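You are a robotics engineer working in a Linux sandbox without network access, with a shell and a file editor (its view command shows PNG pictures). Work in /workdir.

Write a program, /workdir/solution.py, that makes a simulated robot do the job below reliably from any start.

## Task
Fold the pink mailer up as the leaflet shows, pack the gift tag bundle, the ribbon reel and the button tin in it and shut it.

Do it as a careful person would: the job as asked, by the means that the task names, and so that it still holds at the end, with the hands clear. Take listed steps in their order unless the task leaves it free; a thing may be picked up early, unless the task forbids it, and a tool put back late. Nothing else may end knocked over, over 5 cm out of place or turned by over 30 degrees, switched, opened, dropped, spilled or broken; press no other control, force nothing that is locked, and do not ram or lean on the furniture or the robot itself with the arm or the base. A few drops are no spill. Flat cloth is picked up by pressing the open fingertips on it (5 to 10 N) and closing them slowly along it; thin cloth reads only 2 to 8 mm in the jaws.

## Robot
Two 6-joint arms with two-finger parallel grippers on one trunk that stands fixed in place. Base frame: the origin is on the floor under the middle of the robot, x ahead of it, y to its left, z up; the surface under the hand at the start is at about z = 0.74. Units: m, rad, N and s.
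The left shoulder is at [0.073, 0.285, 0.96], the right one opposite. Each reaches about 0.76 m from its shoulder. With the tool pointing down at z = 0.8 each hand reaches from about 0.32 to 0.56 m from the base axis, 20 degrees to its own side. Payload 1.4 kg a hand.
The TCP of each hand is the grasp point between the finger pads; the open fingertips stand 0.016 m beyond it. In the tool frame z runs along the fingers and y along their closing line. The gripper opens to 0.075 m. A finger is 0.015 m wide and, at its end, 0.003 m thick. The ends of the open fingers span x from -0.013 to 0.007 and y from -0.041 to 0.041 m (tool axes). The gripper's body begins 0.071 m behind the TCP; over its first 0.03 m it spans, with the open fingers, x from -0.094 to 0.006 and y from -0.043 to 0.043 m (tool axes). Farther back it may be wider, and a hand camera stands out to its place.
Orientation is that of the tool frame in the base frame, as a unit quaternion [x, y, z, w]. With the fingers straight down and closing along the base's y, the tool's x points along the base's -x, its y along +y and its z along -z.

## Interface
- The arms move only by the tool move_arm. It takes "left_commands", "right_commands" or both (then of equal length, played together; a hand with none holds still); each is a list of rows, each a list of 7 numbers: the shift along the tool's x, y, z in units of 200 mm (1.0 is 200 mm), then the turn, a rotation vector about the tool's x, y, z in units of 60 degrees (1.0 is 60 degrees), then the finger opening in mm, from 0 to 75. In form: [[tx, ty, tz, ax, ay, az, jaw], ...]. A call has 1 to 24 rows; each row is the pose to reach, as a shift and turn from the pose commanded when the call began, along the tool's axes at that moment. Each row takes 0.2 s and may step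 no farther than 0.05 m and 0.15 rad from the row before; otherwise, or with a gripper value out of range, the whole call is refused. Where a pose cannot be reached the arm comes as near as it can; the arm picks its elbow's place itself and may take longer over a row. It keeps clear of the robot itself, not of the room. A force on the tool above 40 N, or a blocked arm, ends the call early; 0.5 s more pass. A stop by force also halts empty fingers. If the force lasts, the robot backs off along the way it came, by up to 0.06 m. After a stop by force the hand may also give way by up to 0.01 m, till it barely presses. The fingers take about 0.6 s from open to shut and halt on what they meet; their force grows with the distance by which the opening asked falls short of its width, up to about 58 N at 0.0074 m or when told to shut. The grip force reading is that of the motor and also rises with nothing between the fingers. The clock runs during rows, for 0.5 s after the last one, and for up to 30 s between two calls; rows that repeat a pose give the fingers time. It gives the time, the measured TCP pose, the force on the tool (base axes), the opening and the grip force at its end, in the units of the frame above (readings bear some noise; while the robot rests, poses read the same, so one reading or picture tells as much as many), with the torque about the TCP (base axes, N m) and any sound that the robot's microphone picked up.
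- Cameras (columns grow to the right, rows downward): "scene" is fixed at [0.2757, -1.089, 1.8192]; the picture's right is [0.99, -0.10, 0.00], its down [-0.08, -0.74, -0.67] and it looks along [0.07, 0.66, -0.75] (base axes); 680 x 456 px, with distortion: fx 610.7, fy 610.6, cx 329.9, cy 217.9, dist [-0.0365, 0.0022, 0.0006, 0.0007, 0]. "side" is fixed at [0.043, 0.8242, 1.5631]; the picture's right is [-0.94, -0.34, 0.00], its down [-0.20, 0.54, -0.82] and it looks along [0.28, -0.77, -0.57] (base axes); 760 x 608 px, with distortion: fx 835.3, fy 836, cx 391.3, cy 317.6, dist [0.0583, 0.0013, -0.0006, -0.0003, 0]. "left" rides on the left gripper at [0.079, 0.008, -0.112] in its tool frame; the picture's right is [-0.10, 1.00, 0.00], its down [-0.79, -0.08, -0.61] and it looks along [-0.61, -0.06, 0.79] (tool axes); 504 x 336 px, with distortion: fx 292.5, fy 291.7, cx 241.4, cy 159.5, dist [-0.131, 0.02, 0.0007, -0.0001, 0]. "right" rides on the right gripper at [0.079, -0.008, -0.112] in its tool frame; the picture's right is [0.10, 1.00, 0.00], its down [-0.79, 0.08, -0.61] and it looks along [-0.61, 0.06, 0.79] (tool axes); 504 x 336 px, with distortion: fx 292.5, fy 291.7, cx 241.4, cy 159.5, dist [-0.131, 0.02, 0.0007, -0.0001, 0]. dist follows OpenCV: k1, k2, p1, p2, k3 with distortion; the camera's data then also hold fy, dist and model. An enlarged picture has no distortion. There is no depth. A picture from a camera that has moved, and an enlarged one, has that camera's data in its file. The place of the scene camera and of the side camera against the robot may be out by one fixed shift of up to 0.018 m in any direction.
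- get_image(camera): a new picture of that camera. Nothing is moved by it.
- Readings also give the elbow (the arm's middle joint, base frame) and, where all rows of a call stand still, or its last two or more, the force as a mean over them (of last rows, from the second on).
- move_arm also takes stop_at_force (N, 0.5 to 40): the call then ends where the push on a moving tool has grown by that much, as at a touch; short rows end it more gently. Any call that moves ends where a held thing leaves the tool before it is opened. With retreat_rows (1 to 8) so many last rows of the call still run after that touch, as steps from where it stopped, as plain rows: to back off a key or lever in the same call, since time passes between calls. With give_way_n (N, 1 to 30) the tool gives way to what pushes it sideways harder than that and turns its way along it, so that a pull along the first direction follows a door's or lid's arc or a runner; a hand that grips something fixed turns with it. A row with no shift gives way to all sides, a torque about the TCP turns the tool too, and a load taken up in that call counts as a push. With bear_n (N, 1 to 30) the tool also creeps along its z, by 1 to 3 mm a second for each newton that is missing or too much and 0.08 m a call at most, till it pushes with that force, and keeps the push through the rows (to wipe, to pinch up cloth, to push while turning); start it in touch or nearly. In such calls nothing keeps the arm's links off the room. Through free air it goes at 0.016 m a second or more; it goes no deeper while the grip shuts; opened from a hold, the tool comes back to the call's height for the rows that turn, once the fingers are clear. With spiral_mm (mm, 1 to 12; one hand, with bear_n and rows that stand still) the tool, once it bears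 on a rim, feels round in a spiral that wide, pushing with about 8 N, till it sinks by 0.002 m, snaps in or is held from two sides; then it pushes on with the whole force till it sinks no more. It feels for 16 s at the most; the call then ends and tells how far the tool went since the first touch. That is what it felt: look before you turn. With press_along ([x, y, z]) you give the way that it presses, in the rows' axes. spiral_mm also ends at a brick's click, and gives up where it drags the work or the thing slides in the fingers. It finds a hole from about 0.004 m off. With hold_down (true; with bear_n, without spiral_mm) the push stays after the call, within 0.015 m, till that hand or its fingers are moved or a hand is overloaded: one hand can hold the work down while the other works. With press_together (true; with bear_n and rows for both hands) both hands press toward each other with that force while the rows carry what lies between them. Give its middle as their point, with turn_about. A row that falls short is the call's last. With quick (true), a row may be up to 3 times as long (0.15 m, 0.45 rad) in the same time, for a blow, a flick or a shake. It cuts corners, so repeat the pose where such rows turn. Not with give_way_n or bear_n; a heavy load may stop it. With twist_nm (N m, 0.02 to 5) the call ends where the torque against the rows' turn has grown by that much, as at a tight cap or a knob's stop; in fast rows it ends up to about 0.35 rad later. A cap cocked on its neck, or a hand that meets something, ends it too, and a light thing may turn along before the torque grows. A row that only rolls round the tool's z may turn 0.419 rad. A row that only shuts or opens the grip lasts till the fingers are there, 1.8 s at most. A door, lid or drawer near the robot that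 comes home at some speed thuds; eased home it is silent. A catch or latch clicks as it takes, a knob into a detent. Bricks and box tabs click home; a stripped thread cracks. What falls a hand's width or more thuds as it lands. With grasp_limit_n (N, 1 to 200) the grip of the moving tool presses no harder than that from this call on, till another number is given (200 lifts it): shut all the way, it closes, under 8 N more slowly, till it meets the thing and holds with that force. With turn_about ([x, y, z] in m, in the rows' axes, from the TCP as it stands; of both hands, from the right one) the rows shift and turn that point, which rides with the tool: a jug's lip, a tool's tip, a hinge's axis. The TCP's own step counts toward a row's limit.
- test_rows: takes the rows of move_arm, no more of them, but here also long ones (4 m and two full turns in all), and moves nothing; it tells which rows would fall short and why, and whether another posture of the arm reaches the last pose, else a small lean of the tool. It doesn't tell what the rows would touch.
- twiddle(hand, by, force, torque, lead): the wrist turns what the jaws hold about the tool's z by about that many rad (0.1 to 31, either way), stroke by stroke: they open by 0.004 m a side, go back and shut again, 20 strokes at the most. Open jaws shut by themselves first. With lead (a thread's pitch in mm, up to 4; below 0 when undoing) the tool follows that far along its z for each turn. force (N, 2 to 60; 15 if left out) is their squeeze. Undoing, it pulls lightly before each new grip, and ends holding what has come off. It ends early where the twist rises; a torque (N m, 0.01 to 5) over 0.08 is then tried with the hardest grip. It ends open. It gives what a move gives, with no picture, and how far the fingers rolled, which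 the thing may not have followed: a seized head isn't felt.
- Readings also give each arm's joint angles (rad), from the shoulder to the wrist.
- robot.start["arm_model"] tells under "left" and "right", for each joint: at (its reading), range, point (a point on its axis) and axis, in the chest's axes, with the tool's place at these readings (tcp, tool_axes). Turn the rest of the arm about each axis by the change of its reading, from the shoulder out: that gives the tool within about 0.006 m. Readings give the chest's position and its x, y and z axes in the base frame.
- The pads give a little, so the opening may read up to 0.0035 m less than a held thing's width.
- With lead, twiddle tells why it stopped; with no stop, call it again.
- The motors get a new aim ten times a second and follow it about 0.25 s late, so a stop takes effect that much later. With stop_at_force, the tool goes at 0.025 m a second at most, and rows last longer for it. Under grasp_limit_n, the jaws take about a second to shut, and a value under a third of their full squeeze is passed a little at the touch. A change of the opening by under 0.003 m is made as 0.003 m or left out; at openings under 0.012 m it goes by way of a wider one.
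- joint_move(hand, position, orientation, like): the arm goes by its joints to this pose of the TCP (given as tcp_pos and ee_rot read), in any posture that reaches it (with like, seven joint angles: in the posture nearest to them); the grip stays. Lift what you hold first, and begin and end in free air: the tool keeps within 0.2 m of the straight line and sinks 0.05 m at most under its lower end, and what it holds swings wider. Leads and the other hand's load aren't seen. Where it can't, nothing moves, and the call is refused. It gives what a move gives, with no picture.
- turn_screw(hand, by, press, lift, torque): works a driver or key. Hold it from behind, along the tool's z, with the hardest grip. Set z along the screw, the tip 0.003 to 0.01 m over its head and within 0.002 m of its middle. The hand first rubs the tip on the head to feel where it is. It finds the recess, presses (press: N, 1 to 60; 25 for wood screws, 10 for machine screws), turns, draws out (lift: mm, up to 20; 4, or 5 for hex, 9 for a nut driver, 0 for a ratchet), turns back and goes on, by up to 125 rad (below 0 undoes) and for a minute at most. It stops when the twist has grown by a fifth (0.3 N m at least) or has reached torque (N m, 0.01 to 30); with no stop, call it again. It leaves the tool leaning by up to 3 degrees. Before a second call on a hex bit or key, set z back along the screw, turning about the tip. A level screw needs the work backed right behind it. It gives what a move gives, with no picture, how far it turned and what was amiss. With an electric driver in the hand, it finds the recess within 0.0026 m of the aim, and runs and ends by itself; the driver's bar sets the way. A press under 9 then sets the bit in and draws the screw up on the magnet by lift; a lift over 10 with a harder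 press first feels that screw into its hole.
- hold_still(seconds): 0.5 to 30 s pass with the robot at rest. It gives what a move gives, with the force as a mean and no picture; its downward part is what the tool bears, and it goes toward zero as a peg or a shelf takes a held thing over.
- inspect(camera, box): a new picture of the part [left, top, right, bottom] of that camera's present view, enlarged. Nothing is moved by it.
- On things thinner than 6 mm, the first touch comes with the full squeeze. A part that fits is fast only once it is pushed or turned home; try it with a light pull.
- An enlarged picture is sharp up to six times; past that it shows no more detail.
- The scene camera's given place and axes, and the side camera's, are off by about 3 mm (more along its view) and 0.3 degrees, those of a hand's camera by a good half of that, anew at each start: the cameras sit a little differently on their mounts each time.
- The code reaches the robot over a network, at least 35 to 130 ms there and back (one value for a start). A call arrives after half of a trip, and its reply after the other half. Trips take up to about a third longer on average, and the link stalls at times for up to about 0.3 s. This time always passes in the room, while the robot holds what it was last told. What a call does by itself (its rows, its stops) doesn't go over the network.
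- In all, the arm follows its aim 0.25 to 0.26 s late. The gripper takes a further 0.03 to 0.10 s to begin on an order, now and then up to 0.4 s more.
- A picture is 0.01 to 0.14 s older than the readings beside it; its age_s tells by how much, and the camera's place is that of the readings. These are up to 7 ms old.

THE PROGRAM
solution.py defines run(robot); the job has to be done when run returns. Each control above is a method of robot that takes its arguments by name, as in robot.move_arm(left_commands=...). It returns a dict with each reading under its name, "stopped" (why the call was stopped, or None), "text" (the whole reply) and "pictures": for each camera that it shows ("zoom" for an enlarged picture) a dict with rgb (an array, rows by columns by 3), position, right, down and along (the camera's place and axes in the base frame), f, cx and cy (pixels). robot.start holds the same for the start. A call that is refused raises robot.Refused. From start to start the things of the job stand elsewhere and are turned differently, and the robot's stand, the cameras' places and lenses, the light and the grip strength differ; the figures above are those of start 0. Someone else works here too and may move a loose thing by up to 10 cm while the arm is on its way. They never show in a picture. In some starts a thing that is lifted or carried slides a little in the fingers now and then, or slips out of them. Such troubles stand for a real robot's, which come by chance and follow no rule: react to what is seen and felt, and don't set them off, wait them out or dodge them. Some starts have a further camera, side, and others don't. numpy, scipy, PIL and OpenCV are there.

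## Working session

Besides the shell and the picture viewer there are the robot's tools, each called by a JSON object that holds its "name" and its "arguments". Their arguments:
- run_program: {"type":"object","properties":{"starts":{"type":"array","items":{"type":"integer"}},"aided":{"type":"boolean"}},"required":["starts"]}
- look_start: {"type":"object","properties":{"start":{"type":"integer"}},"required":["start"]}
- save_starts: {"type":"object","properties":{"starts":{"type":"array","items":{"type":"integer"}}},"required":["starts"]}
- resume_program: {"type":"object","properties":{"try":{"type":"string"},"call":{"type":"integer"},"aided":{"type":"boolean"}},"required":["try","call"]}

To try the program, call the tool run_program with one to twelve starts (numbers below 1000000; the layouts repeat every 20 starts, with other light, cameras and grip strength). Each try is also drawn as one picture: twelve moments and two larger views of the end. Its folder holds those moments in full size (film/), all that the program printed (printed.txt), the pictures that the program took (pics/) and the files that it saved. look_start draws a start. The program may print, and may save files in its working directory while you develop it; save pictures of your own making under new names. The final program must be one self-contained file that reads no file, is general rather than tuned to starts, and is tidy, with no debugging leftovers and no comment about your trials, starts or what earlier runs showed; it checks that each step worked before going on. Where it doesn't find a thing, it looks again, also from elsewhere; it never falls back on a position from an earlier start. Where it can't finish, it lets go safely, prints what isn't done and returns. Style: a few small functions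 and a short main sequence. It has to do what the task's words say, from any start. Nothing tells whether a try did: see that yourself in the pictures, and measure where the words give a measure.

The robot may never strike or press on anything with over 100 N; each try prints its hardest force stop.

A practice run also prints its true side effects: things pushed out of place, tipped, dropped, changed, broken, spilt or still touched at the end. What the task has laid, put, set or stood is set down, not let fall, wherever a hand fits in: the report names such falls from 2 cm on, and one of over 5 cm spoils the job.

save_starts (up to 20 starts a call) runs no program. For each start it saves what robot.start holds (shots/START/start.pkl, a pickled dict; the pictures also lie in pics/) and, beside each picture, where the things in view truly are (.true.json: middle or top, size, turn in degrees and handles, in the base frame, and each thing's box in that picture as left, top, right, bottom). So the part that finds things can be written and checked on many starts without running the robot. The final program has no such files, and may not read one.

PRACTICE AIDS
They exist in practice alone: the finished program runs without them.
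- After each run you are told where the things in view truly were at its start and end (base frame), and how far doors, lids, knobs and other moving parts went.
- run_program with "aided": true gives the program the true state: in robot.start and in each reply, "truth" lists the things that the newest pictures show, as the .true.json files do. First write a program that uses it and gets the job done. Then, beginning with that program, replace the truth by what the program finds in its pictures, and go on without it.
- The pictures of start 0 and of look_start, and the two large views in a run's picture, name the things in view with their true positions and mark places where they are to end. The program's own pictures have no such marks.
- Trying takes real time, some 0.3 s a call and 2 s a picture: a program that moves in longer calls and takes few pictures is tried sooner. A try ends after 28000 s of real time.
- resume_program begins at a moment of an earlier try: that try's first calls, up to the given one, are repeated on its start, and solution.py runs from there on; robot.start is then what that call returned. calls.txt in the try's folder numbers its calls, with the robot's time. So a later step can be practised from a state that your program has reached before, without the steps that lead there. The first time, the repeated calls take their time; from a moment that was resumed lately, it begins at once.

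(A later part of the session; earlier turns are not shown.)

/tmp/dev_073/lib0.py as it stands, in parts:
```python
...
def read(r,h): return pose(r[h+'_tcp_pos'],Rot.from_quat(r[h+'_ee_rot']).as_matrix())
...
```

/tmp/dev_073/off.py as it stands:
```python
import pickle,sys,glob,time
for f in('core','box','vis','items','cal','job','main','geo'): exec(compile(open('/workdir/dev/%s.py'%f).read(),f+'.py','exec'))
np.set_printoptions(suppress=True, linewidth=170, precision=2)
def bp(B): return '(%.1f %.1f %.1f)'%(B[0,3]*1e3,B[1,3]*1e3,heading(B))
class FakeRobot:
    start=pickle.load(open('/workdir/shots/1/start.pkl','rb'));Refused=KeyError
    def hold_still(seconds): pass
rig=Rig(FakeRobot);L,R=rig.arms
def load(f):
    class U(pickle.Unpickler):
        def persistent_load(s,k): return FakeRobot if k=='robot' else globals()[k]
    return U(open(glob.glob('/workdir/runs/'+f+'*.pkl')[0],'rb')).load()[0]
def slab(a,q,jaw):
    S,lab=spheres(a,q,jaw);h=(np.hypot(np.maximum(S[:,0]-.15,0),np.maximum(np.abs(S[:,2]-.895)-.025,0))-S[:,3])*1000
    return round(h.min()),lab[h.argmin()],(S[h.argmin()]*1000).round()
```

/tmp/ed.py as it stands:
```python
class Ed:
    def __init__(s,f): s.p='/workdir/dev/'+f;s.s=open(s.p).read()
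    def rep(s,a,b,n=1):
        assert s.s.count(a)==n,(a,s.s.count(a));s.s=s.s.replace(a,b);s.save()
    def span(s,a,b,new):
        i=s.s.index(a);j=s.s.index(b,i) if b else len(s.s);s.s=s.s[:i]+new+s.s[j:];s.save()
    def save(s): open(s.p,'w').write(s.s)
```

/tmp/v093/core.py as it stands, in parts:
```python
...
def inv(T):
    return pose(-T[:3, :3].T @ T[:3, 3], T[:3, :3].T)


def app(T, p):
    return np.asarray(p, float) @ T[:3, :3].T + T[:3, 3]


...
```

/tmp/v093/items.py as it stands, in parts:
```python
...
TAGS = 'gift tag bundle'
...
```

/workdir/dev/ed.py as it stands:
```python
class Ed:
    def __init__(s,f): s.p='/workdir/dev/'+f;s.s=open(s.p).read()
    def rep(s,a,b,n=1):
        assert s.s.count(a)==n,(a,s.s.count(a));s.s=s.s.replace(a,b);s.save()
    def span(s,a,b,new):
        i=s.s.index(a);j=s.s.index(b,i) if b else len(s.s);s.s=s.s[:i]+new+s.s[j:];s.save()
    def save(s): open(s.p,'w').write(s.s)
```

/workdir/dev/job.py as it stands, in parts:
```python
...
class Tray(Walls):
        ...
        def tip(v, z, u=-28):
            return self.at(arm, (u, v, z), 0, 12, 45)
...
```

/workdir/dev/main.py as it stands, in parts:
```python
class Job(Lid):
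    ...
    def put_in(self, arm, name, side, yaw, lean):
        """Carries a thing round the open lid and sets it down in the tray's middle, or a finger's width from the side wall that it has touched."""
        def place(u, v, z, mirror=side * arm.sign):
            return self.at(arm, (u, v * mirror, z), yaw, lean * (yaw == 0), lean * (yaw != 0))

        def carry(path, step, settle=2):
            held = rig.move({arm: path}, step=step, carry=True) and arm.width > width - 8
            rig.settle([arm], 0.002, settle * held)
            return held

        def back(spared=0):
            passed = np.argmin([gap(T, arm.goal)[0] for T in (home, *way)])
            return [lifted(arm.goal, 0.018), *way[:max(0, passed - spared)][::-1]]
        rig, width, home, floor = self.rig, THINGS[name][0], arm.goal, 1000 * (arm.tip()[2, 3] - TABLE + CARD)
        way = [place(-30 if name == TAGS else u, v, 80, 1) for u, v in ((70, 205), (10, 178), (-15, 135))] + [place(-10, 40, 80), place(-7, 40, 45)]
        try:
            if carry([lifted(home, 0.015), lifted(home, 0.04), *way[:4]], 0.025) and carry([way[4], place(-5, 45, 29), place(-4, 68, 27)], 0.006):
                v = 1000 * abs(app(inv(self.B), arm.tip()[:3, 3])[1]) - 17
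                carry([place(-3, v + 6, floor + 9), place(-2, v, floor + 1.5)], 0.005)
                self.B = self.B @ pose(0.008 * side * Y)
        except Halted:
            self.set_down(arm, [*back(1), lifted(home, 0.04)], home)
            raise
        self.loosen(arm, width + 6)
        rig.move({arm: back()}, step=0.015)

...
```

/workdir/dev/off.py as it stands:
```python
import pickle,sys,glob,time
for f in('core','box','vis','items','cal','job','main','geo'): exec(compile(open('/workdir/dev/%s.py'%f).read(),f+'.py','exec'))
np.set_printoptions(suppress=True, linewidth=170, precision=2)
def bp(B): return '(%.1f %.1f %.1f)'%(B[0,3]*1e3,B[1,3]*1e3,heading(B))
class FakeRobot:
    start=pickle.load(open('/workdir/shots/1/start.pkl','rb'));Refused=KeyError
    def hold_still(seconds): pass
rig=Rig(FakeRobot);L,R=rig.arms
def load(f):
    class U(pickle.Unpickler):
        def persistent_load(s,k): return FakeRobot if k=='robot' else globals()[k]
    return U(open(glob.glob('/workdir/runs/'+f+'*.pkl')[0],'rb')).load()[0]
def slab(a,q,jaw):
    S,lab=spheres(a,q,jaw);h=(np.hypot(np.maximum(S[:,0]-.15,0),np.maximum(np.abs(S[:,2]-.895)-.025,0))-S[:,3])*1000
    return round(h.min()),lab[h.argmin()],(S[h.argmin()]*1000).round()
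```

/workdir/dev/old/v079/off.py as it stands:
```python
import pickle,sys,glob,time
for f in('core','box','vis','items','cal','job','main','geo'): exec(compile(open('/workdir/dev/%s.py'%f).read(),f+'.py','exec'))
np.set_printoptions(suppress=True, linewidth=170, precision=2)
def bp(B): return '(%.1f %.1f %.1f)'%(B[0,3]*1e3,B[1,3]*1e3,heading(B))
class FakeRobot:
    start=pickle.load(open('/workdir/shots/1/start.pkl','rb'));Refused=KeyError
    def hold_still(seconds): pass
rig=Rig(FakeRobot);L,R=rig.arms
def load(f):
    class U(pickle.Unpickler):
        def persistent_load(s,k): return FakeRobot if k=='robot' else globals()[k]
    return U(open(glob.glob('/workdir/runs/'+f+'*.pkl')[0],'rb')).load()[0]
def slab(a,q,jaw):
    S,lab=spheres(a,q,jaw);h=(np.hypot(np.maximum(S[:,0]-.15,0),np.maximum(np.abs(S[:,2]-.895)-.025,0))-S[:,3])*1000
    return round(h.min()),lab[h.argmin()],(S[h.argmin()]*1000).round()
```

```bash
cd /workdir/dev; mkdir -p old/v099; cp *.py old/v099/; cat > e1.py <<'E'
from ed import Ed
j=Ed('main.py')
j.rep("""                v = 1000 * abs(app(inv(self.B), arm.tip()[:3, 3])[1]) - 17
                carry([place(-3, v + 6, floor + 9), place(-2, v, floor + 1.5)], 0.005)
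""","""                # The long bundle keeps to the back, out of the tuck flap's way.
                u, v = 5 if name == TAGS else -2, 1000 * abs(app(inv(self.B), arm.tip()[:3, 3])[1]) - 17
                carry([place(u - 1, v + 6, floor + 9), place(u, v, floor + 1.5)], 0.005)
""")
E
python3 e1.py; cat dry.py; cat mk.sh; time python3 dry.py 0.65 | tail -30
```

```text
# offline dry run: python3 dry.py foot [first step] ; reports the least clearances per routine
exec(open('/workdir/dev/off.py').read())
import traceback,collections
FOOT=float(sys.argv[1]);EDGE=FOOT-.405
REP=collections.OrderedDict();SWEPT=[];ROWS=[0]
Arm.lag=lambda s,q:np.zeros((2,6))
FLEX=FLEX*0
_plan=Arm.plan
def plan(s,path,push):
    s.real=_plan(s,path,0*push);return _plan(s,path,push)
Arm.plan=plan
def who():
    n=[f.name for f in traceback.extract_stack() if f.filename in('job.py','main.py','cal.py') and f.name not in('<lambda>','until','fold','stroke','carry','loosen')]
    return '/'.join(n[-2:]) if n[-1] in('stand_by','pinch','release','slide','bend','step_aside','roll','hover') else n[-1]
def play(self,commands,jaws={},carry=False,**o):
    w=who();rep=REP.setdefault(w,{});n=len(next(iter(commands.values())));ROWS[0]+=n+2.5
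    for i in range(n):
        for a,q in commands.items():
            a.qc=q[i];r=a.real[min(i,len(a.real)-1)] if a.real else a.q;step=np.degrees(np.abs(r-a.q).max());rep['jump']=min(rep.get('jump',(99,))[0],30-step),a.tag
            a.q=r;a.jaw=jaws[a][i] if a in jaws else a.jaw;a.width=max(a.jaw,9 if w=='lock_tab' else 3 if w not in('pick','put_in') else job.thing-1.5);a.read=a.cmd=a.fk(a.q)
        if i%2 and i<n-1: continue
        SS={a:spheres(a,a.q,a.jaw) for a in self.arms}
        def note(k,v,txt):
            if v<rep.get(k,(1e9,))[0]: rep[k]=(v,txt+(' '+str((app(inv(job.B),a.tip()[:3,3])*1000).round()) if k in('slab','leaf','box') or w=='put_in' else ''))
        CC={a:spheres(a,a.qc,a.jaw)[0] for a in self.arms};d,p,r=min(clearance(SS[L][0],SS[R][0]),clearance(CC[L],CC[R]));note('arms',d*1000-22,SS[L][1][p]+'/'+SS[R][1][r])
        for a in commands:
            S,lab=SS[a];lab=np.array(lab);m=np.degrees(np.minimum(a.qc-a.range[:,0],a.range[:,1]-a.qc));note('joint',m.min(),a.tag+'J%d'%(m.argmin()+1))
            note('askew',10-np.degrees(gap(a.tip(),a.goal)[1]) if i==n-1 else 99,a.tag)
            h=np.where(lab!='finger',(S[:,2]-S[:,3]-.74)*1000,999);note('table',h.min()-10,a.tag+lab[h.argmin()])
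            h=np.minimum(chest(S,lab),chest(CC[a],lab));note('slab',h.min(),a.tag+lab[h.argmin()])
            h=((FOOT-S[:,0])*.883+(S[:,2]-.74)*.47-S[:,3])*1000;note('leaf',h.min(),a.tag+lab[h.argmin()])
            SWEPT.append(S[S[:,2]-S[:,3]<.74+.030])
            if o.get('_free') or w.endswith(('stand_by','step_aside','put_in','pick')):
                for pn,d in panel_dist(S,job.B,job.angles).items():
                    if (not w.endswith('stand_by') or i>0) and not(pn=='base' and w=='put_in'): note('box'+lab[d.argmin()]*(w=='put_in'),d.min(),a.tag+lab[d.argmin()]+':'+pn)
        if job.angles['front']>0 and w!='fold_front':
            P=np.concatenate([app(job.B@T,RIMS[k][0]) for k,T in frames(job.angles).items()]);note('boxleaf',(((FOOT-P[:,0])*.883+(P[:,2]-.74)*.47)*1000).min(),'')
            P=P[P[:,2]<.76];SWEPT.append(np.c_[P[::3],np.zeros(len(P[::3]))]);note('edge',(job.B[0,3]-EDGE)*1000-30,'')
    for a in commands: a.real=[]
    return True
Rig.play=play
_move=Rig.move
def move(self,paths,*a,**k):
    if k.get('free'): k['_free']=True
    return _move(self,paths,*a,**k)
Rig.move=move
Rig.settle=lambda *a,**k:None
Rig.clicks=property(lambda s:time.time(),lambda s,v:None)
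Eyes.measure=lambda s,B,angles,before,loose:(B,{**angles,'lid':91} if angles['lid']==75 else dict(angles))
Eyes.sight=lambda s,a:None
Eyes.calibrate=lambda s:np.zeros(0)
Eyes.around=lambda *a:[]
Eyes.align=lambda s,B,n:n
find_mailer=lambda *a:pose([float(sys.argv[2]) if len(sys.argv)>2 else EDGE+.1,float(sys.argv[3]) if len(sys.argv)>3 else -.05,TABLE],rot(Z,float(sys.argv[4]) if len(sys.argv)>4 else 15))
find_leaflet=lambda c:FOOT
job=Job(FakeRobot);L,R=job.rig.arms;job.B=find_mailer()
WORLD={n:pose([x,y,TABLE],rot(Z,t)) for n,(x,y,t) in zip(THINGS,eval(sys.argv[5]) if len(sys.argv)>5 else ((EDGE+.2,.35,40),(EDGE+.1,-.36,0),(EDGE+.27,-.33,0)))};IN=set()
find_thing=lambda c,n,*a,**k:None if len(a)>2 and a[2]>.65 else WORLD[n]
Eyes.hand=lambda *a:None
lid_angle=lambda *a:90
covered=lambda c,B:job.filled+2000
_stow,_shove=Job.stow,Job.shove
_sd=Job.set_down
def set_down(s,a,way,G):
    print('set_down',s.name,G[:2,3]);_sd(s,a,way,G);WORLD[s.name]=pose([*G[:2,3],TABLE])
Job.set_down=set_down
_pick=Job.pick
def pick(s,a,n,*h): s.thing=THINGS[n][0];s.name=n;return _pick(s,a,n,*h)
Job.pick=pick
def stow(s,n,v):
    s.thing=THINGS[n][0];T=WORLD[n];_stow(s,n,v)
    if WORLD[n] is T: IN.add(n)
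def shove(s,a,n,T,t): print('shove',n,T[:2,3],t);_shove(s,a,n,T,t);WORLD[n]=pose([*t,TABLE],T[:3,:3])
Job.stow,Job.shove=stow,shove
SW={}
try:
    for name,f in job.steps():
        SWEPT.clear();f();SW[name]=np.concatenate(SWEPT)
except Failed as e: print('FAILED',e,[f.name for f in traceback.extract_tb(e.__traceback__)])
for w,rep in REP.items():
    s=' '.join('%s=%.0f(%s)'%(k,*v) for k,v in rep.items() if v[0]<dict(joint=9,askew=5,jump=10).get(k,15))
    if s: print('%-26s'%w,s)
print('rows',ROWS[0],'->',ROWS[0]*.2,'s')
pickle.dump(SW,open('/tmp/swept_%s.pkl'%sys.argv[1],'wb'))
#!/bin/bash
# dev build: mk.sh [extra.py ...]; final build: mk.sh final
cd /workdir/dev
if [ "$1" = final ]; then cat core.py box.py vis.py items.py cal.py job.py main.py > /workdir/solution.py
else cat core.py box.py vis.py items.py cal.py job.py main.py dbg.py "$@" > /workdir/solution.py; fi
survey                     arms=6(finger/finger)
align_cameras/hover        joint=9(RJ4)
find/step_aside            joint=9(LJ4)
find/hover                 joint=9(LJ4)
flip_front                 joint=9(RJ4)
raise_base                 arms=14(rail/finger) boxleaf=6()
raise_base/stand_by        boxleaf=6()
fold_front/pinch           boxleaf=6()
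fold_front/bend            table=-7(Rrail)
let_go/release             arms=-1(finger/finger)
let_go/stand_by            arms=14(finger/finger)
hold/stand_by              joint=9(LJ4)
fold_ear                   joint=9(LJ4)
seat_tab                   arms=13(finger/finger) box=11(Rfinger:flap [ -5. -81. 104.])
put_in                     boxrail=9(Rrail:wingL [-2. 51.  9.]) boxj5=13(Rj5:flap [ -2. -51.   9.]) boxfinger=-1(Rfinger:innerR [ -4. -68.  27.])
stow/stand_by              joint=9(LJ4)
pack/stand_by              joint=9(LJ4)
start_flap                 arms=3(finger/finger)
fold_flap                  arms=11(j5/finger) joint=9(RJ4)
lower_lid                  box=11(Rfinger:lid [ -8. -25. 146.])
rows 2830.0 -> 566.0 s
real	0m25.127s
user	0m24.851s
sys	0m0.140s
```

```bash
cd /workdir/dev; sed "s/note('box'+lab\[d.argmin()\]\*(w=='put_in')/note('box'+(lab[d.argmin()]+str(getattr(job,'thing',0)))*(w=='put_in')/; s/.get(k,15))/.get(k,30 if '37' in k else 15))/" dry.py > /tmp/dry2.py; for f in 0.555 0.65 0.75; do python3 /tmp/dry2.py $f | grep "put_in\|FAILED"; done
```

```text
put_in                     boxrail37=17(Lrail:flap [ 5.  0. 17.]) boxj537=22(Lj5:flap [5. 0. 8.]) boxfinger37=1(Lfinger:lid [5. 0. 8.]) boxfinger50=2(Rfinger:innerL [-4. 68. 27.]) boxrail50=9(Rrail:wingL [-2. 51.  9.]) boxrail48=9(Rrail:lid [ -2. -51.   9.]) boxfinger48=-1(Rfinger:innerR [ -4. -68.  27.])
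put_in                     boxrail37=17(Lrail:flap [ 5. -0. 17.]) boxj537=22(Lj5:flap [ 5. -0.  8.]) boxfinger37=1(Lfinger:lid [ 5. -0.  8.]) boxrail50=9(Rrail:wingL [-2. 51.  9.]) boxfinger50=2(Rfinger:innerL [-4. 68. 27.]) boxrail48=9(Rrail:lid [ -2. -51.   9.]) boxfinger48=-1(Rfinger:innerR [ -4. -68.  27.]) boxj548=13(Rj5:flap [ -2. -51.   9.])
put_in                     boxrail37=17(Lrail:flap [ 5. -0. 17.]) boxfinger37=1(Lfinger:lid [ 5. -0.  8.]) boxrail50=9(Rrail:wingL [-2. 51.  9.]) boxfinger50=2(Rfinger:innerL [-4. 68. 27.]) boxj550=13(Rj5:flap [-2. 43.  9.]) boxrail48=9(Rrail:lid [ -2. -43.   9.]) boxfinger48=-1(Rfinger:innerR [ -4. -68.  27.]) boxj548=8(Rj5:flap [ -2. -43.   9.])
```

```bash
cd /workdir/dev; grep -n -A22 "^def spheres" geo.py
```

```text
13:def spheres(a,q,jaw):
14-    T,P,A=a.chain(q);T=T@TIP;S,nf=tool_spheres(jaw,a.sign);S[:,:3]=app(T,S[:,:3])
15-    W=app(T,[-.044,0,-.184]);out=A[4]*np.sign(A[4]@(P[4]-W))
16-    f=unit(P[2]-P[3])
17-    E=line(W+out*.045,W+out*.075,0.03,2)+line(P[3]-A[3]*.012,P[3]+A[3]*.012,.034,2)+line(P[3]+f*.04,P[2],.035,7)
18-    lab=['finger']*nf+['rail']*12+['cyl']*5+['cam']*9+['j5']*2+['j4']*2+['fore']*7
19-    return np.vstack([S,E]),lab
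20-def clearance(S1,S2):
21-    D=np.linalg.norm(S1[:,None,:3]-S2[None,:,:3],axis=2)-S1[:,None,3]-S2[None,:,3]
22-    i,j=np.unravel_index(D.argmin(),D.shape);return D[i,j],i,j
23-def panel_dist(S,B,ang):
24-    out={}
25-    for n,F in frames(ang).items():
26-        p=app(inv(B@F),S[:,:3])*1000;poly=np.array(PANELS[n][3],np.float32)
27-        d=np.array([max(0,-cv2.pointPolygonTest(poly,(float(a),float(b)),True)) for a,b in p[:,:2]])
28-        out[n]=np.hypot(d,p[:,2]-1.5)-1.5-S[:,3]*1000
29-    return out
30-def check(rig,B,poses,ang={},label='',near=12):
31-    """poses {arm:(T,jaw)}"""
32-    SS={};s=label
33-    for a,(T,jaw) in poses.items():
34-        q,e=a.ik(T,np.radians([-40*a.sign,50,90,40,90,0]),tool=TIP);S,lab=spheres(a,q,jaw);SS[a]=S
35-        s+=' | %s'%a.side[0].upper()
```

```bash
cd /workdir/dev; sed -n 1,12p geo.py; sed -i 's/u, v = 5 if name == TAGS/u, v = 4 if name == TAGS/' main.py; ./mk.sh final; python3 -c "import ast;ast.parse(open('/workdir/solution.py').read())"; wc /workdir/solution.py
```

```text
def line(a,b,r,n): return [[*(np.array(a,float)+(np.array(b,float)-a)*s),r] for s in np.linspace(0,1,n)]
def tool_spheres(jaw,sign):
    S=[]
    for s in(1,-1):
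        for z in(1.5,5,9,14,20,27,35,44,54,64,73):
            r=np.interp(z,[0,28,55,75],[3,6.5,15,22])/2;back=np.interp(z,[0,28,55,66,73],[-7.5,-31,-55,-70,-98]);y=s*(jaw/2+r)
            S+=line([6-r,y,-z],[back+r,y,-z],r,int((6-back)/(2.2*r))+2)
    nf=len(S)
    for x in(-82,-57,-31,-6):
        for y in(-30,0,30): S.append([x,y,-95,13])
    S+=line([-44,0,-125],[-44,0,-195],29,4)+[[-84,0,-118,15]]+line([-10,0,-144],[80,8*sign,-144],6,8)+[[88,8*sign,-142,17]]
    return np.array(S)/1000,nf
 1675 11220 85267 /workdir/solution.py
```

{"name": "run_program", "arguments": {"starts": [5000,5001,5002,5003,5004,5005,5006,5007,5008,5009,5010,5011], "aided": false}}

```text
start 5000: the program ran to its end; ended at 816 s after 543 calls; force stops 0; side effects: none; picture: runs/100_start5000/film.png
truly, at the start (base frame, m): pink mailer middle [0.334, -0.105, 0.741], turned -94.0 degrees; gift tag bundle middle [0.321, 0.162, 0.748], turned -96.0 degrees; pink mailer inside top [0.338, -0.105, 0.743], turned -94.0 degrees; ribbon reel middle [0.456, -0.371, 0.748], turned 135.0 degrees; button tin middle [0.429, -0.527, 0.748], turned -59.0 degrees; pink mailer left front ear middle [0.266, 0.013, 0.741], turned to -0.0 degrees (shut 90.0, open 0.0); pink mailer front wall middle [0.256, -0.099, 0.741], turned to 0.0 degrees (shut 90.0, open 0.0); pink mailer left outer wall middle [0.343, 0.015, 0.741], turned to -0.0 degrees (shut 90.0, open 0.0); pink mailer left wall top middle [0.345, 0.044, 0.741], turned to -0.0 degrees (shut 90.0, open 0.0); pink mailer right inner wall middle [0.321, -0.283, 0.741], turned to 0.0 degrees (shut 90.0, open 0.0); pink mailer left inner wall middle [0.347, 0.073, 0.741], turned to 0.0 degrees (shut 90.0, open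 0.0); pink mailer right wall top middle [0.323, -0.255, 0.741], turned to 0.0 degrees (shut 90.0, open 0.0); pink mailer left back ear middle [0.419, 0.001, 0.741], turned to 0.0 degrees (shut 90.0, open 0.0); pink mailer back wall middle [0.412, -0.111, 0.741], turned to -0.0 degrees (shut 90.0, open 0.0); pink mailer right outer wall middle [0.325, -0.225, 0.741], turned to -0.0 degrees (shut 90.0, open 0.0); pink mailer right front ear middle [0.249, -0.211, 0.741], turned to -0.0 degrees (shut 90.0, open 0.0)
truly, at the end (base frame, m): pink mailer middle [0.434, -0.006, 0.741], turned -89.0 degrees; gift tag bundle middle [0.442, -0.006, 0.751], turned 180.0 degrees; ribbon reel middle [0.425, 0.041, 0.751], turned -133.0 degrees; button tin middle [0.429, -0.05, 0.751], turned 29.0 degrees; pink mailer left wall top middle [0.432, 0.085, 0.795], turned to 89.6 degrees (shut 90.0, open 0.0); pink mailer right wall top middle [0.436, -0.096, 0.795], turned to 85.4 degrees (shut 90.0, open 0.0); pink mailer left outer wall middle [0.432, 0.088, 0.768], turned to 89.5 degrees (shut 90.0, open 0.0); pink mailer right outer wall middle [0.436, -0.099, 0.768], turned to 89.5 degrees (shut 90.0, open 0.0); pink mailer right front ear middle [0.406, -0.096, 0.767], turned to 89.4 degrees (shut 90.0, open 0.0); pink mailer left inner wall middle [0.432, 0.081, 0.769], turned to 89.6 degrees (shut 90.0, open 0.0); pink mailer right inner wall middle [0.436, -0.092, 0.769], turned to 93.8 degrees (shut 90.0, open 0.0); pink mailer left lid wing middle [0.432, 0.074, 0.773], turned to 97.7 degrees (shut 90.0, open 0.0); pink mailer right lid wing middle [0.436, -0.085, 0.773], turned to 97.3 degrees (shut 90.0, open 0.0); pink mailer lid middle [0.434, -0.006, 0.792], turned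 to 91.0 degrees (shut 90.0, open 0.0); pink mailer tuck flap middle [0.385, -0.007, 0.767], turned to 88.5 degrees (shut 90.0, open 0.0); pink mailer front wall middle [0.382, -0.007, 0.768], turned to 89.1 degrees (shut 90.0, open 0.0)
truly, parts that move: pink mailer left front ear turns from 90 (shut) to 0 (open) degrees: -0 at the start, -52.6 to 164.4 on the way, 89.4 at the end; pink mailer front wall turns from 90 (shut) to 0 (open) degrees: 0 at the start, 0 to 154.7 on the way, 89.1 at the end; pink mailer left outer wall turns from 90 (shut) to 0 (open) degrees: -0 at the start, -0.1 to 90.5 on the way, 89.5 at the end; pink mailer left wall top turns from 90 (shut) to 0 (open) degrees: -0 at the start, -0 to 98.7 on the way, 89.6 at the end; pink mailer right inner wall turns from 90 (shut) to 0 (open) degrees: 0 at the start, -0.1 to 101.3 on the way, 93.8 at the end; pink mailer left inner wall turns from 90 (shut) to 0 (open) degrees: 0 at the start, 0 to 109.7 on the way, 89.6 at the end; pink mailer right wall top turns from 90 (shut) to 0 (open) degrees: 0 at the start, 0 to 99 on the way, 85.4 at the end; pink mailer left back ear turns from 90 (shut) to 0 (open) degrees: 0 at the start, -37.9 to 153.8 on the way, 89.4 at the end

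start 5001: the program ran to its end; ended at 800 s after 580 calls; force stops 0; side effects: none; picture: runs/100_start5001/film.png
truly, at the start (base frame, m): pink mailer middle [0.405, -0.036, 0.741], turned -103.0 degrees; gift tag bundle middle [0.417, 0.226, 0.748], turned -166.0 degrees; pink mailer inside top [0.409, -0.037, 0.743], turned -103.0 degrees; ribbon reel middle [0.456, -0.34, 0.748], turned -132.0 degrees; button tin middle [0.591, -0.317, 0.748], turned 127.0 degrees; pink mailer left front ear middle [0.354, 0.09, 0.741], turned to -0.0 degrees (shut 90.0, open 0.0); pink mailer left outer wall middle [0.431, 0.081, 0.741], turned to -0.0 degrees (shut 90.0, open 0.0); pink mailer left wall top middle [0.437, 0.11, 0.741], turned to -0.0 degrees (shut 90.0, open 0.0); pink mailer front wall middle [0.329, -0.019, 0.741], turned to 0.0 degrees (shut 90.0, open 0.0); pink mailer left inner wall middle [0.444, 0.138, 0.741], turned to -0.0 degrees (shut 90.0, open 0.0); pink mailer right inner wall middle [0.366, -0.211, 0.741], turned to 0.0 degrees (shut 90.0, open 0.0); pink mailer right wall top middle [0.372, -0.183, 0.741], turned to -0.0 degrees (shut 90.0, open 0.0); pink mailer right outer wall middle [0.379, -0.154, 0.741], turned to -0.0 degrees (shut 90.0, open 0.0); pink mailer right front ear middle [0.306, -0.129, 0.741], turned to -0.0 degrees (shut 90.0, open 0.0); pink mailer left back ear middle [0.504, 0.056, 0.741], turned to 0.0 degrees (shut 90.0, open 0.0); pink mailer right back ear middle [0.455, -0.163, 0.741], turned to 0.0 degrees (shut 90.0, open 0.0)
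truly, at the end (base frame, m): pink mailer middle [0.449, -0.01, 0.741], turned -88.0 degrees; pink mailer right wall top middle [0.452, -0.1, 0.795], turned to 85.3 degrees (shut 90.0, open 0.0); pink mailer left wall top middle [0.447, 0.081, 0.795], turned to 81.2 degrees (shut 90.0, open 0.0); pink mailer right outer wall middle [0.452, -0.103, 0.768], turned to 89.5 degrees (shut 90.0, open 0.0); pink mailer right front ear middle [0.422, -0.1, 0.767], turned to 89.4 degrees (shut 90.0, open 0.0); pink mailer left outer wall middle [0.447, 0.084, 0.768], turned to 89.5 degrees (shut 90.0, open 0.0); pink mailer right inner wall middle [0.451, -0.096, 0.769], turned to 93.9 degrees (shut 90.0, open 0.0); pink mailer left front ear middle [0.417, 0.08, 0.767], turned to 89.4 degrees (shut 90.0, open 0.0); pink mailer right lid wing middle [0.452, -0.089, 0.773], turned to 97.3 degrees (shut 90.0, open 0.0); pink mailer left inner wall middle [0.447, 0.077, 0.77], turned to 97.9 degrees (shut 90.0, open 0.0); pink mailer left lid wing middle [0.447, 0.071, 0.773], turned to 95.2 degrees (shut 90.0, open 0.0); pink mailer lid middle [0.449, -0.01, 0.792], turned to 91.0 degrees (shut 90.0, open 0.0); pink mailer tuck flap middle [0.4, -0.011, 0.767], turned to 88.5 degrees (shut 90.0, open 0.0); pink mailer front wall middle [0.397, -0.011, 0.768], turned to 89.1 degrees (shut 90.0, open 0.0); pink mailer back wall middle [0.5, -0.008, 0.768], turned to 91.4 degrees (shut 90.0, open 0.0); mailer leaflet middle [0.799, -0.045, 0.873], turned -90.0 degrees
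truly, parts that move: pink mailer left front ear turns from 90 (shut) to 0 (open) degrees: -0 at the start, -51.1 to 160.5 on the way, 89.4 at the end; pink mailer left outer wall turns from 90 (shut) to 0 (open) degrees: -0 at the start, -0.8 to 90.5 on the way, 89.5 at the end; pink mailer left wall top turns from 90 (shut) to 0 (open) degrees: -0 at the start, -0 to 99.3 on the way, 81.2 at the end; pink mailer front wall turns from 90 (shut) to 0 (open) degrees: 0 at the start, 0 to 154.3 on the way, 89.1 at the end; pink mailer left inner wall turns from 90 (shut) to 0 (open) degrees: -0 at the start, -0 to 108.8 on the way, 97.9 at the end; pink mailer right inner wall turns from 90 (shut) to 0 (open) degrees: 0 at the start, 0 to 109.4 on the way, 93.9 at the end; pink mailer right wall top turns from 90 (shut) to 0 (open) degrees: -0 at the start, -0 to 99 on the way, 85.3 at the end; pink mailer right outer wall turns from 90 (shut) to 0 (open) degrees: -0 at the start, -0.7 to 90.5 on the way, 89.5 at the end

start 5002: the program ran to its end; ended at 854 s after 589 calls; force stops 0; side effects: none; picture: runs/100_start5002/film.png
truly, at the start (base frame, m): pink mailer middle [0.323, -0.071, 0.741], turned -88.0 degrees; gift tag bundle middle [0.275, 0.243, 0.748], turned 82.0 degrees; pink mailer inside top [0.327, -0.071, 0.743], turned -88.0 degrees; ribbon reel middle [0.437, -0.261, 0.748], turned 76.0 degrees; button tin middle [0.34, -0.343, 0.748], turned 172.0 degrees; pink mailer left front ear middle [0.243, 0.038, 0.741], turned to -0.0 degrees (shut 90.0, open 0.0); pink mailer left outer wall middle [0.319, 0.049, 0.741], turned to -0.0 degrees (shut 90.0, open 0.0); pink mailer left wall top middle [0.318, 0.079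, 0.741], turned to -0.0 degrees (shut 90.0, open 0.0); pink mailer left inner wall middle [0.317, 0.108, 0.741], turned to -0.0 degrees (shut 90.0, open 0.0); pink mailer front wall middle [0.246, -0.074, 0.741], turned to 0.0 degrees (shut 90.0, open 0.0); pink mailer right inner wall middle [0.329, -0.25, 0.741], turned to 0.0 degrees (shut 90.0, open 0.0); pink mailer left back ear middle [0.396, 0.044, 0.741], turned to 0.0 degrees (shut 90.0, open 0.0); pink mailer right wall top middle [0.328, -0.221, 0.741], turned to -0.0 degrees (shut 90.0, open 0.0); pink mailer right outer wall middle [0.327, -0.191, 0.741], turned to -0.0 degrees (shut 90.0, open 0.0); pink mailer back wall middle [0.401, -0.069, 0.741], turned to -0.0 degrees (shut 90.0, open 0.0); pink mailer right back ear middle [0.404, -0.181, 0.741], turned to 0.0 degrees (shut 90.0, open 0.0)
truly, at the end (base frame, m): pink mailer middle [0.447, 0.004, 0.741], turned -89.0 degrees; pink mailer left wall top middle [0.446, 0.094, 0.795], turned to 82.5 degrees (shut 90.0, open 0.0); pink mailer right wall top middle [0.448, -0.087, 0.795], turned to 86.6 degrees (shut 90.0, open 0.0); pink mailer left outer wall middle [0.446, 0.097, 0.768], turned to 89.5 degrees (shut 90.0, open 0.0); pink mailer right outer wall middle [0.449, -0.09, 0.768], turned to 89.5 degrees (shut 90.0, open 0.0); pink mailer right front ear middle [0.419, -0.087, 0.767], turned to 89.4 degrees (shut 90.0, open 0.0); pink mailer left inner wall middle [0.446, 0.09, 0.77], turned to 96.7 degrees (shut 90.0, open 0.0); pink mailer right inner wall middle [0.448, -0.083, 0.769], turned to 92.6 degrees (shut 90.0, open 0.0); pink mailer left lid wing middle [0.446, 0.083, 0.774], turned to 97.6 degrees (shut 90.0, open 0.0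); pink mailer right lid wing middle [0.449, -0.076, 0.774], turned to 97.6 degrees (shut 90.0, open 0.0); pink mailer lid middle [0.447, 0.004, 0.792], turned to 90.9 degrees (shut 90.0, open 0.0); pink mailer tuck flap middle [0.398, 0.003, 0.767], turned to 88.7 degrees (shut 90.0, open 0.0); pink mailer front wall middle [0.395, 0.003, 0.768], turned to 89.0 degrees (shut 90.0, open 0.0); pink mailer back wall middle [0.498, 0.004, 0.768], turned to 91.4 degrees (shut 90.0, open 0.0); mailer leaflet middle [0.703, 0.007, 0.873], turned -90.0 degrees; tape dispenser middle [0.728, -0.37, 0.776], turned -76.0 degrees
truly, parts that move: pink mailer left front ear turns from 90 (shut) to 0 (open) degrees: -0 at the start, -46.6 to 159.3 on the way, 89.4 at the end; pink mailer left outer wall turns from 90 (shut) to 0 (open) degrees: -0 at the start, -0.6 to 90.5 on the way, 89.5 at the end; pink mailer left wall top turns from 90 (shut) to 0 (open) degrees: -0 at the start, -0 to 99.4 on the way, 82.5 at the end; pink mailer left inner wall turns from 90 (shut) to 0 (open) degrees: -0 at the start, -0 to 109.4 on the way, 96.7 at the end; pink mailer front wall turns from 90 (shut) to 0 (open) degrees: 0 at the start, 0 to 153 on the way, 89 at the end; pink mailer right inner wall turns from 90 (shut) to 0 (open) degrees: 0 at the start, 0 to 108.7 on the way, 92.6 at the end; pink mailer left back ear turns from 90 (shut) to 0 (open) degrees: 0 at the start, -38.2 to 158.6 on the way, 89.4 at the end; pink mailer right wall top turns from 90 (shut) to 0 (open) degrees: -0 at the start, -0 to 99.1 on the way, 86.6 at the end

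start 5003: the program ran to its end; ended at 777 s after 539 calls; force stops 0; side effects: none; picture: runs/100_start5003/film.png
truly, at the start (base frame, m): pink mailer middle [0.39, 0.101, 0.741], turned -89.0 degrees; gift tag bundle middle [0.385, 0.432, 0.748], turned 170.0 degrees; pink mailer inside top [0.394, 0.101, 0.743], turned -89.0 degrees; ribbon reel middle [0.351, -0.343, 0.748], turned -16.0 degrees; button tin middle [0.357, -0.255, 0.748], turned 14.0 degrees; pink mailer left front ear middle [0.31, 0.211, 0.741], turned to -0.0 degrees (shut 90.0, open 0.0); pink mailer left outer wall middle [0.387, 0.221, 0.741], turned to -0.0 degrees (shut 90.0, open 0.0); pink mailer left wall top middle [0.386, 0.251, 0.741], turned to -0.0 degrees (shut 90.0, open 0.0); pink mailer front wall middle [0.312, 0.099, 0.741], turned to 0.0 degrees (shut 90.0, open 0.0); pink mailer left inner wall middle [0.385, 0.28, 0.741], turned to -0.0 degrees (shut 90.0, open 0.0); pink mailer left back ear middle [0.463, 0.215, 0.741], turned to 0.0 degrees (shut 90.0, open 0.0); pink mailer back wall middle [0.468, 0.103, 0.741], turned to -0.0 degrees (shut 90.0, open 0.0); pink mailer right inner wall middle [0.394, -0.078, 0.741], turned to 0.0 degrees (shut 90.0, open 0.0); pink mailer right wall top middle [0.393, -0.049, 0.741], turned to -0.0 degrees (shut 90.0, open 0.0); pink mailer right front ear middle [0.316, -0.013, 0.741], turned to -0.0 degrees (shut 90.0, open 0.0); pink mailer left lid wing middle [0.542, 0.206, 0.741], turned to 0.0 degrees (shut 90.0, open 0.0)
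truly, at the end (base frame, m): pink mailer middle [0.437, -0.006, 0.741], turned -88.0 degrees; pink mailer right wall top middle [0.44, -0.096, 0.795], turned to 86.5 degrees (shut 90.0, open 0.0); pink mailer left wall top middle [0.434, 0.084, 0.795], turned to 87.5 degrees (shut 90.0, open 0.0); pink mailer right outer wall middle [0.44, -0.099, 0.768], turned to 89.5 degrees (shut 90.0, open 0.0); pink mailer left outer wall middle [0.434, 0.088, 0.768], turned to 89.5 degrees (shut 90.0, open 0.0); pink mailer right front ear middle [0.411, -0.097, 0.767], turned to 89.4 degrees (shut 90.0, open 0.0); pink mailer right inner wall middle [0.44, -0.092, 0.769], turned to 92.7 degrees (shut 90.0, open 0.0); pink mailer left inner wall middle [0.434, 0.08, 0.769], turned to 91.7 degrees (shut 90.0, open 0.0); pink mailer lid middle [0.437, -0.006, 0.792], turned to 91.3 degrees (shut 90.0, open 0.0); pink mailer front wall middle [0.385, -0.008, 0.768], turned to 89.1 degrees (shut 90.0, open 0.0); pink mailer tuck flap middle [0.388, -0.008, 0.767], turned to 88.2 degrees (shut 90.0, open 0.0); pink mailer back wall middle [0.488, -0.004, 0.768], turned to 91.3 degrees (shut 90.0, open 0.0); mailer leaflet middle [0.749, 0.059, 0.873], turned -91.0 degrees; tape dispenser middle [0.778, -0.32, 0.776], turned -76.0 degrees; cage side middle [0.443, -0.643, 0.8], turned -90.0 degrees; cage door middle [0.383, -0.643, 0.8], turned -90.0 degrees
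truly, parts that move: pink mailer left front ear turns from 90 (shut) to 0 (open) degrees: -0 at the start, -51.1 to 160.6 on the way, 89.4 at the end; pink mailer left outer wall turns from 90 (shut) to 0 (open) degrees: -0 at the start, -0 to 90.5 on the way, 89.5 at the end; pink mailer left wall top turns from 90 (shut) to 0 (open) degrees: -0 at the start, -0 to 99.3 on the way, 87.5 at the end; pink mailer front wall turns from 90 (shut) to 0 (open) degrees: 0 at the start, 0 to 154.2 on the way, 89.1 at the end; pink mailer left inner wall turns from 90 (shut) to 0 (open) degrees: -0 at the start, -0 to 108.8 on the way, 91.7 at the end; pink mailer left back ear turns from 90 (shut) to 0 (open) degrees: 0 at the start, -37.5 to 153.7 on the way, 89.4 at the end; pink mailer back wall turns from 90 (shut) to 0 (open) degrees: -0 at the start, -0 to 150 on the way, 91.3 at the end; pink mailer right inner wall turns from 90 (shut) to 0 (open) degrees: 0 at the start, 0 to 108.7 on the way, 92.7 at the end

start 5004: the program ran to its end; ended at 796 s after 529 calls; force stops 0; side effects: none; picture: runs/100_start5004/film.png
truly, at the start (base frame, m): pink mailer middle [0.348, -0.109, 0.741], turned -94.0 degrees; gift tag bundle middle [0.567, 0.125, 0.748], turned 178.0 degrees; pink mailer inside top [0.352, -0.11, 0.743], turned -94.0 degrees; ribbon reel middle [0.42, -0.372, 0.748], turned -167.0 degrees; button tin middle [0.452, -0.49, 0.748], turned 101.0 degrees; pink mailer right inner wall middle [0.335, -0.288, 0.741], turned to 0.0 degrees (shut 90.0, open 0.0); pink mailer right wall top middle [0.337, -0.259, 0.741], turned to -0.0 degrees (shut 90.0, open 0.0); pink mailer right outer wall middle [0.339, -0.229,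 0.741], turned to -0.0 degrees (shut 90.0, open 0.0); pink mailer right back ear middle [0.416, -0.227, 0.741], turned to 0.0 degrees (shut 90.0, open 0.0); pink mailer right front ear middle [0.263, -0.215, 0.741], turned to -0.0 degrees (shut 90.0, open 0.0); pink mailer right lid wing middle [0.495, -0.222, 0.741], turned to 0.0 degrees (shut 90.0, open 0.0); pink mailer back wall middle [0.426, -0.115, 0.741], turned to -0.0 degrees (shut 90.0, open 0.0); pink mailer front wall middle [0.271, -0.103, 0.741], turned to 0.0 degrees (shut 90.0, open 0.0); pink mailer lid middle [0.502, -0.121, 0.741], turned to -0.0 degrees (shut 90.0, open 0.0); pink mailer left inner wall middle [0.362, 0.069, 0.741], turned to -0.0 degrees (shut 90.0, open 0.0); pink mailer left wall top middle [0.36, 0.04, 0.741], turned to -0.0 degrees (shut 90.0, open 0.0)
truly, at the end (base frame, m): pink mailer middle [0.431, 0.002, 0.741], turned -88.0 degrees; gift tag bundle middle [0.433, 0.003, 0.751], turned -177.0 degrees; pink mailer inside top [0.435, 0.002, 0.743], turned -88.0 degrees; ribbon reel middle [0.423, 0.048, 0.751], turned -77.0 degrees; button tin middle [0.425, -0.04, 0.751], turned -169.0 degrees; pink mailer left wall top middle [0.428, 0.092, 0.795], turned to 88.7 degrees (shut 90.0, open 0.0); pink mailer right wall top middle [0.434, -0.088, 0.794], turned to 92.6 degrees (shut 90.0, open 0.0); pink mailer right outer wall middle [0.434, -0.091, 0.768], turned to 89.5 degrees (shut 90.0, open 0.0); pink mailer left outer wall middle [0.428, 0.096, 0.768], turned to 89.5 degrees (shut 90.0, open 0.0); pink mailer right front ear middle [0.404, -0.089, 0.767], turned to 89.4 degrees (shut 90.0, open 0.0); pink mailer left front ear middle [0.398, 0.091, 0.767],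 turned to 89.4 degrees (shut 90.0, open 0.0); pink mailer right inner wall middle [0.434, -0.084, 0.769], turned to 86.6 degrees (shut 90.0, open 0.0); pink mailer left inner wall middle [0.428, 0.088, 0.769], turned to 90.5 degrees (shut 90.0, open 0.0); pink mailer right lid wing middle [0.434, -0.077, 0.774], turned to 97.4 degrees (shut 90.0, open 0.0); pink mailer left lid wing middle [0.428, 0.082, 0.774], turned to 97.4 degrees (shut 90.0, open 0.0); pink mailer left back ear middle [0.456, 0.093, 0.766], turned to 89.4 degrees (shut 90.0, open 0.0)
truly, parts that move: pink mailer right inner wall turns from 90 (shut) to 0 (open) degrees: 0 at the start, -0.1 to 109.9 on the way, 86.6 at the end; pink mailer right wall top turns from 90 (shut) to 0 (open) degrees: -0 at the start, -0 to 98.6 on the way, 92.6 at the end; pink mailer right outer wall turns from 90 (shut) to 0 (open) degrees: -0 at the start, -0.9 to 90.6 on the way, 89.5 at the end; pink mailer right back ear turns from 90 (shut) to 0 (open) degrees: 0 at the start, -20.3 to 156.6 on the way, 89.4 at the end; pink mailer right front ear turns from 90 (shut) to 0 (open) degrees: -0 at the start, -49.6 to 164 on the way, 89.4 at the end; pink mailer right lid wing turns from 90 (shut) to 0 (open) degrees: 0 at the start, -0.1 to 172 on the way, 97.4 at the end; pink mailer back wall turns from 90 (shut) to 0 (open) degrees: -0 at the start, -0 to 149.5 on the way, 91.3 at the end; pink mailer front wall turns from 90 (shut) to 0 (open) degrees: 0 at the start, 0 to 153.8 on the way, 89.1 at the end

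start 5005: the program ran to its end; ended at 814 s after 556 calls; force stops 0; side effects: none; picture: runs/100_start5005/film.png
truly, at the start (base frame, m): pink mailer middle [0.342, -0.164, 0.741], turned -57.0 degrees; gift tag bundle middle [0.496, 0.128, 0.748], turned -170.0 degrees; pink mailer inside top [0.345, -0.162, 0.743], turned -57.0 degrees; ribbon reel middle [0.336, -0.568, 0.748], turned -93.0 degrees; button tin middle [0.55, -0.472, 0.748], turned -31.0 degrees; pink mailer left wall top middle [0.26, -0.039, 0.741], turned to -0.0 degrees (shut 90.0, open 0.0); pink mailer left inner wall middle [0.244, -0.015, 0.741], turned to -0.0 degrees (shut 90.0, open 0.0); pink mailer left outer wall middle [0.276, -0.064, 0.741], turned to -0.0 degrees (shut 90.0, open 0.0); pink mailer left back ear middle [0.344, -0.028, 0.741], turned to 0.0 degrees (shut 90.0, open 0.0); pink mailer left front ear middle [0.216, -0.112, 0.741], turned to -0.0 degrees (shut 90.0, open 0.0); pink mailer right front ear middle [0.339, -0.3, 0.741], turned to -0.0 degrees (shut 90.0, open 0.0); pink mailer left lid wing middle [0.416, 0.005, 0.741], turned to 0.0 degrees (shut 90.0, open 0.0); pink mailer right inner wall middle [0.439, -0.314, 0.741], turned to 0.0 degrees (shut 90.0, open 0.0); pink mailer right wall top middle [0.424, -0.29, 0.741], turned to -0.0 degrees (shut 90.0, open 0.0); pink mailer back wall middle [0.407, -0.121, 0.741], turned to -0.0 degrees (shut 90.0, open 0.0); pink mailer right outer wall middle [0.407, -0.265, 0.741], turned to -0.0 degrees (shut 90.0, open 0.0)
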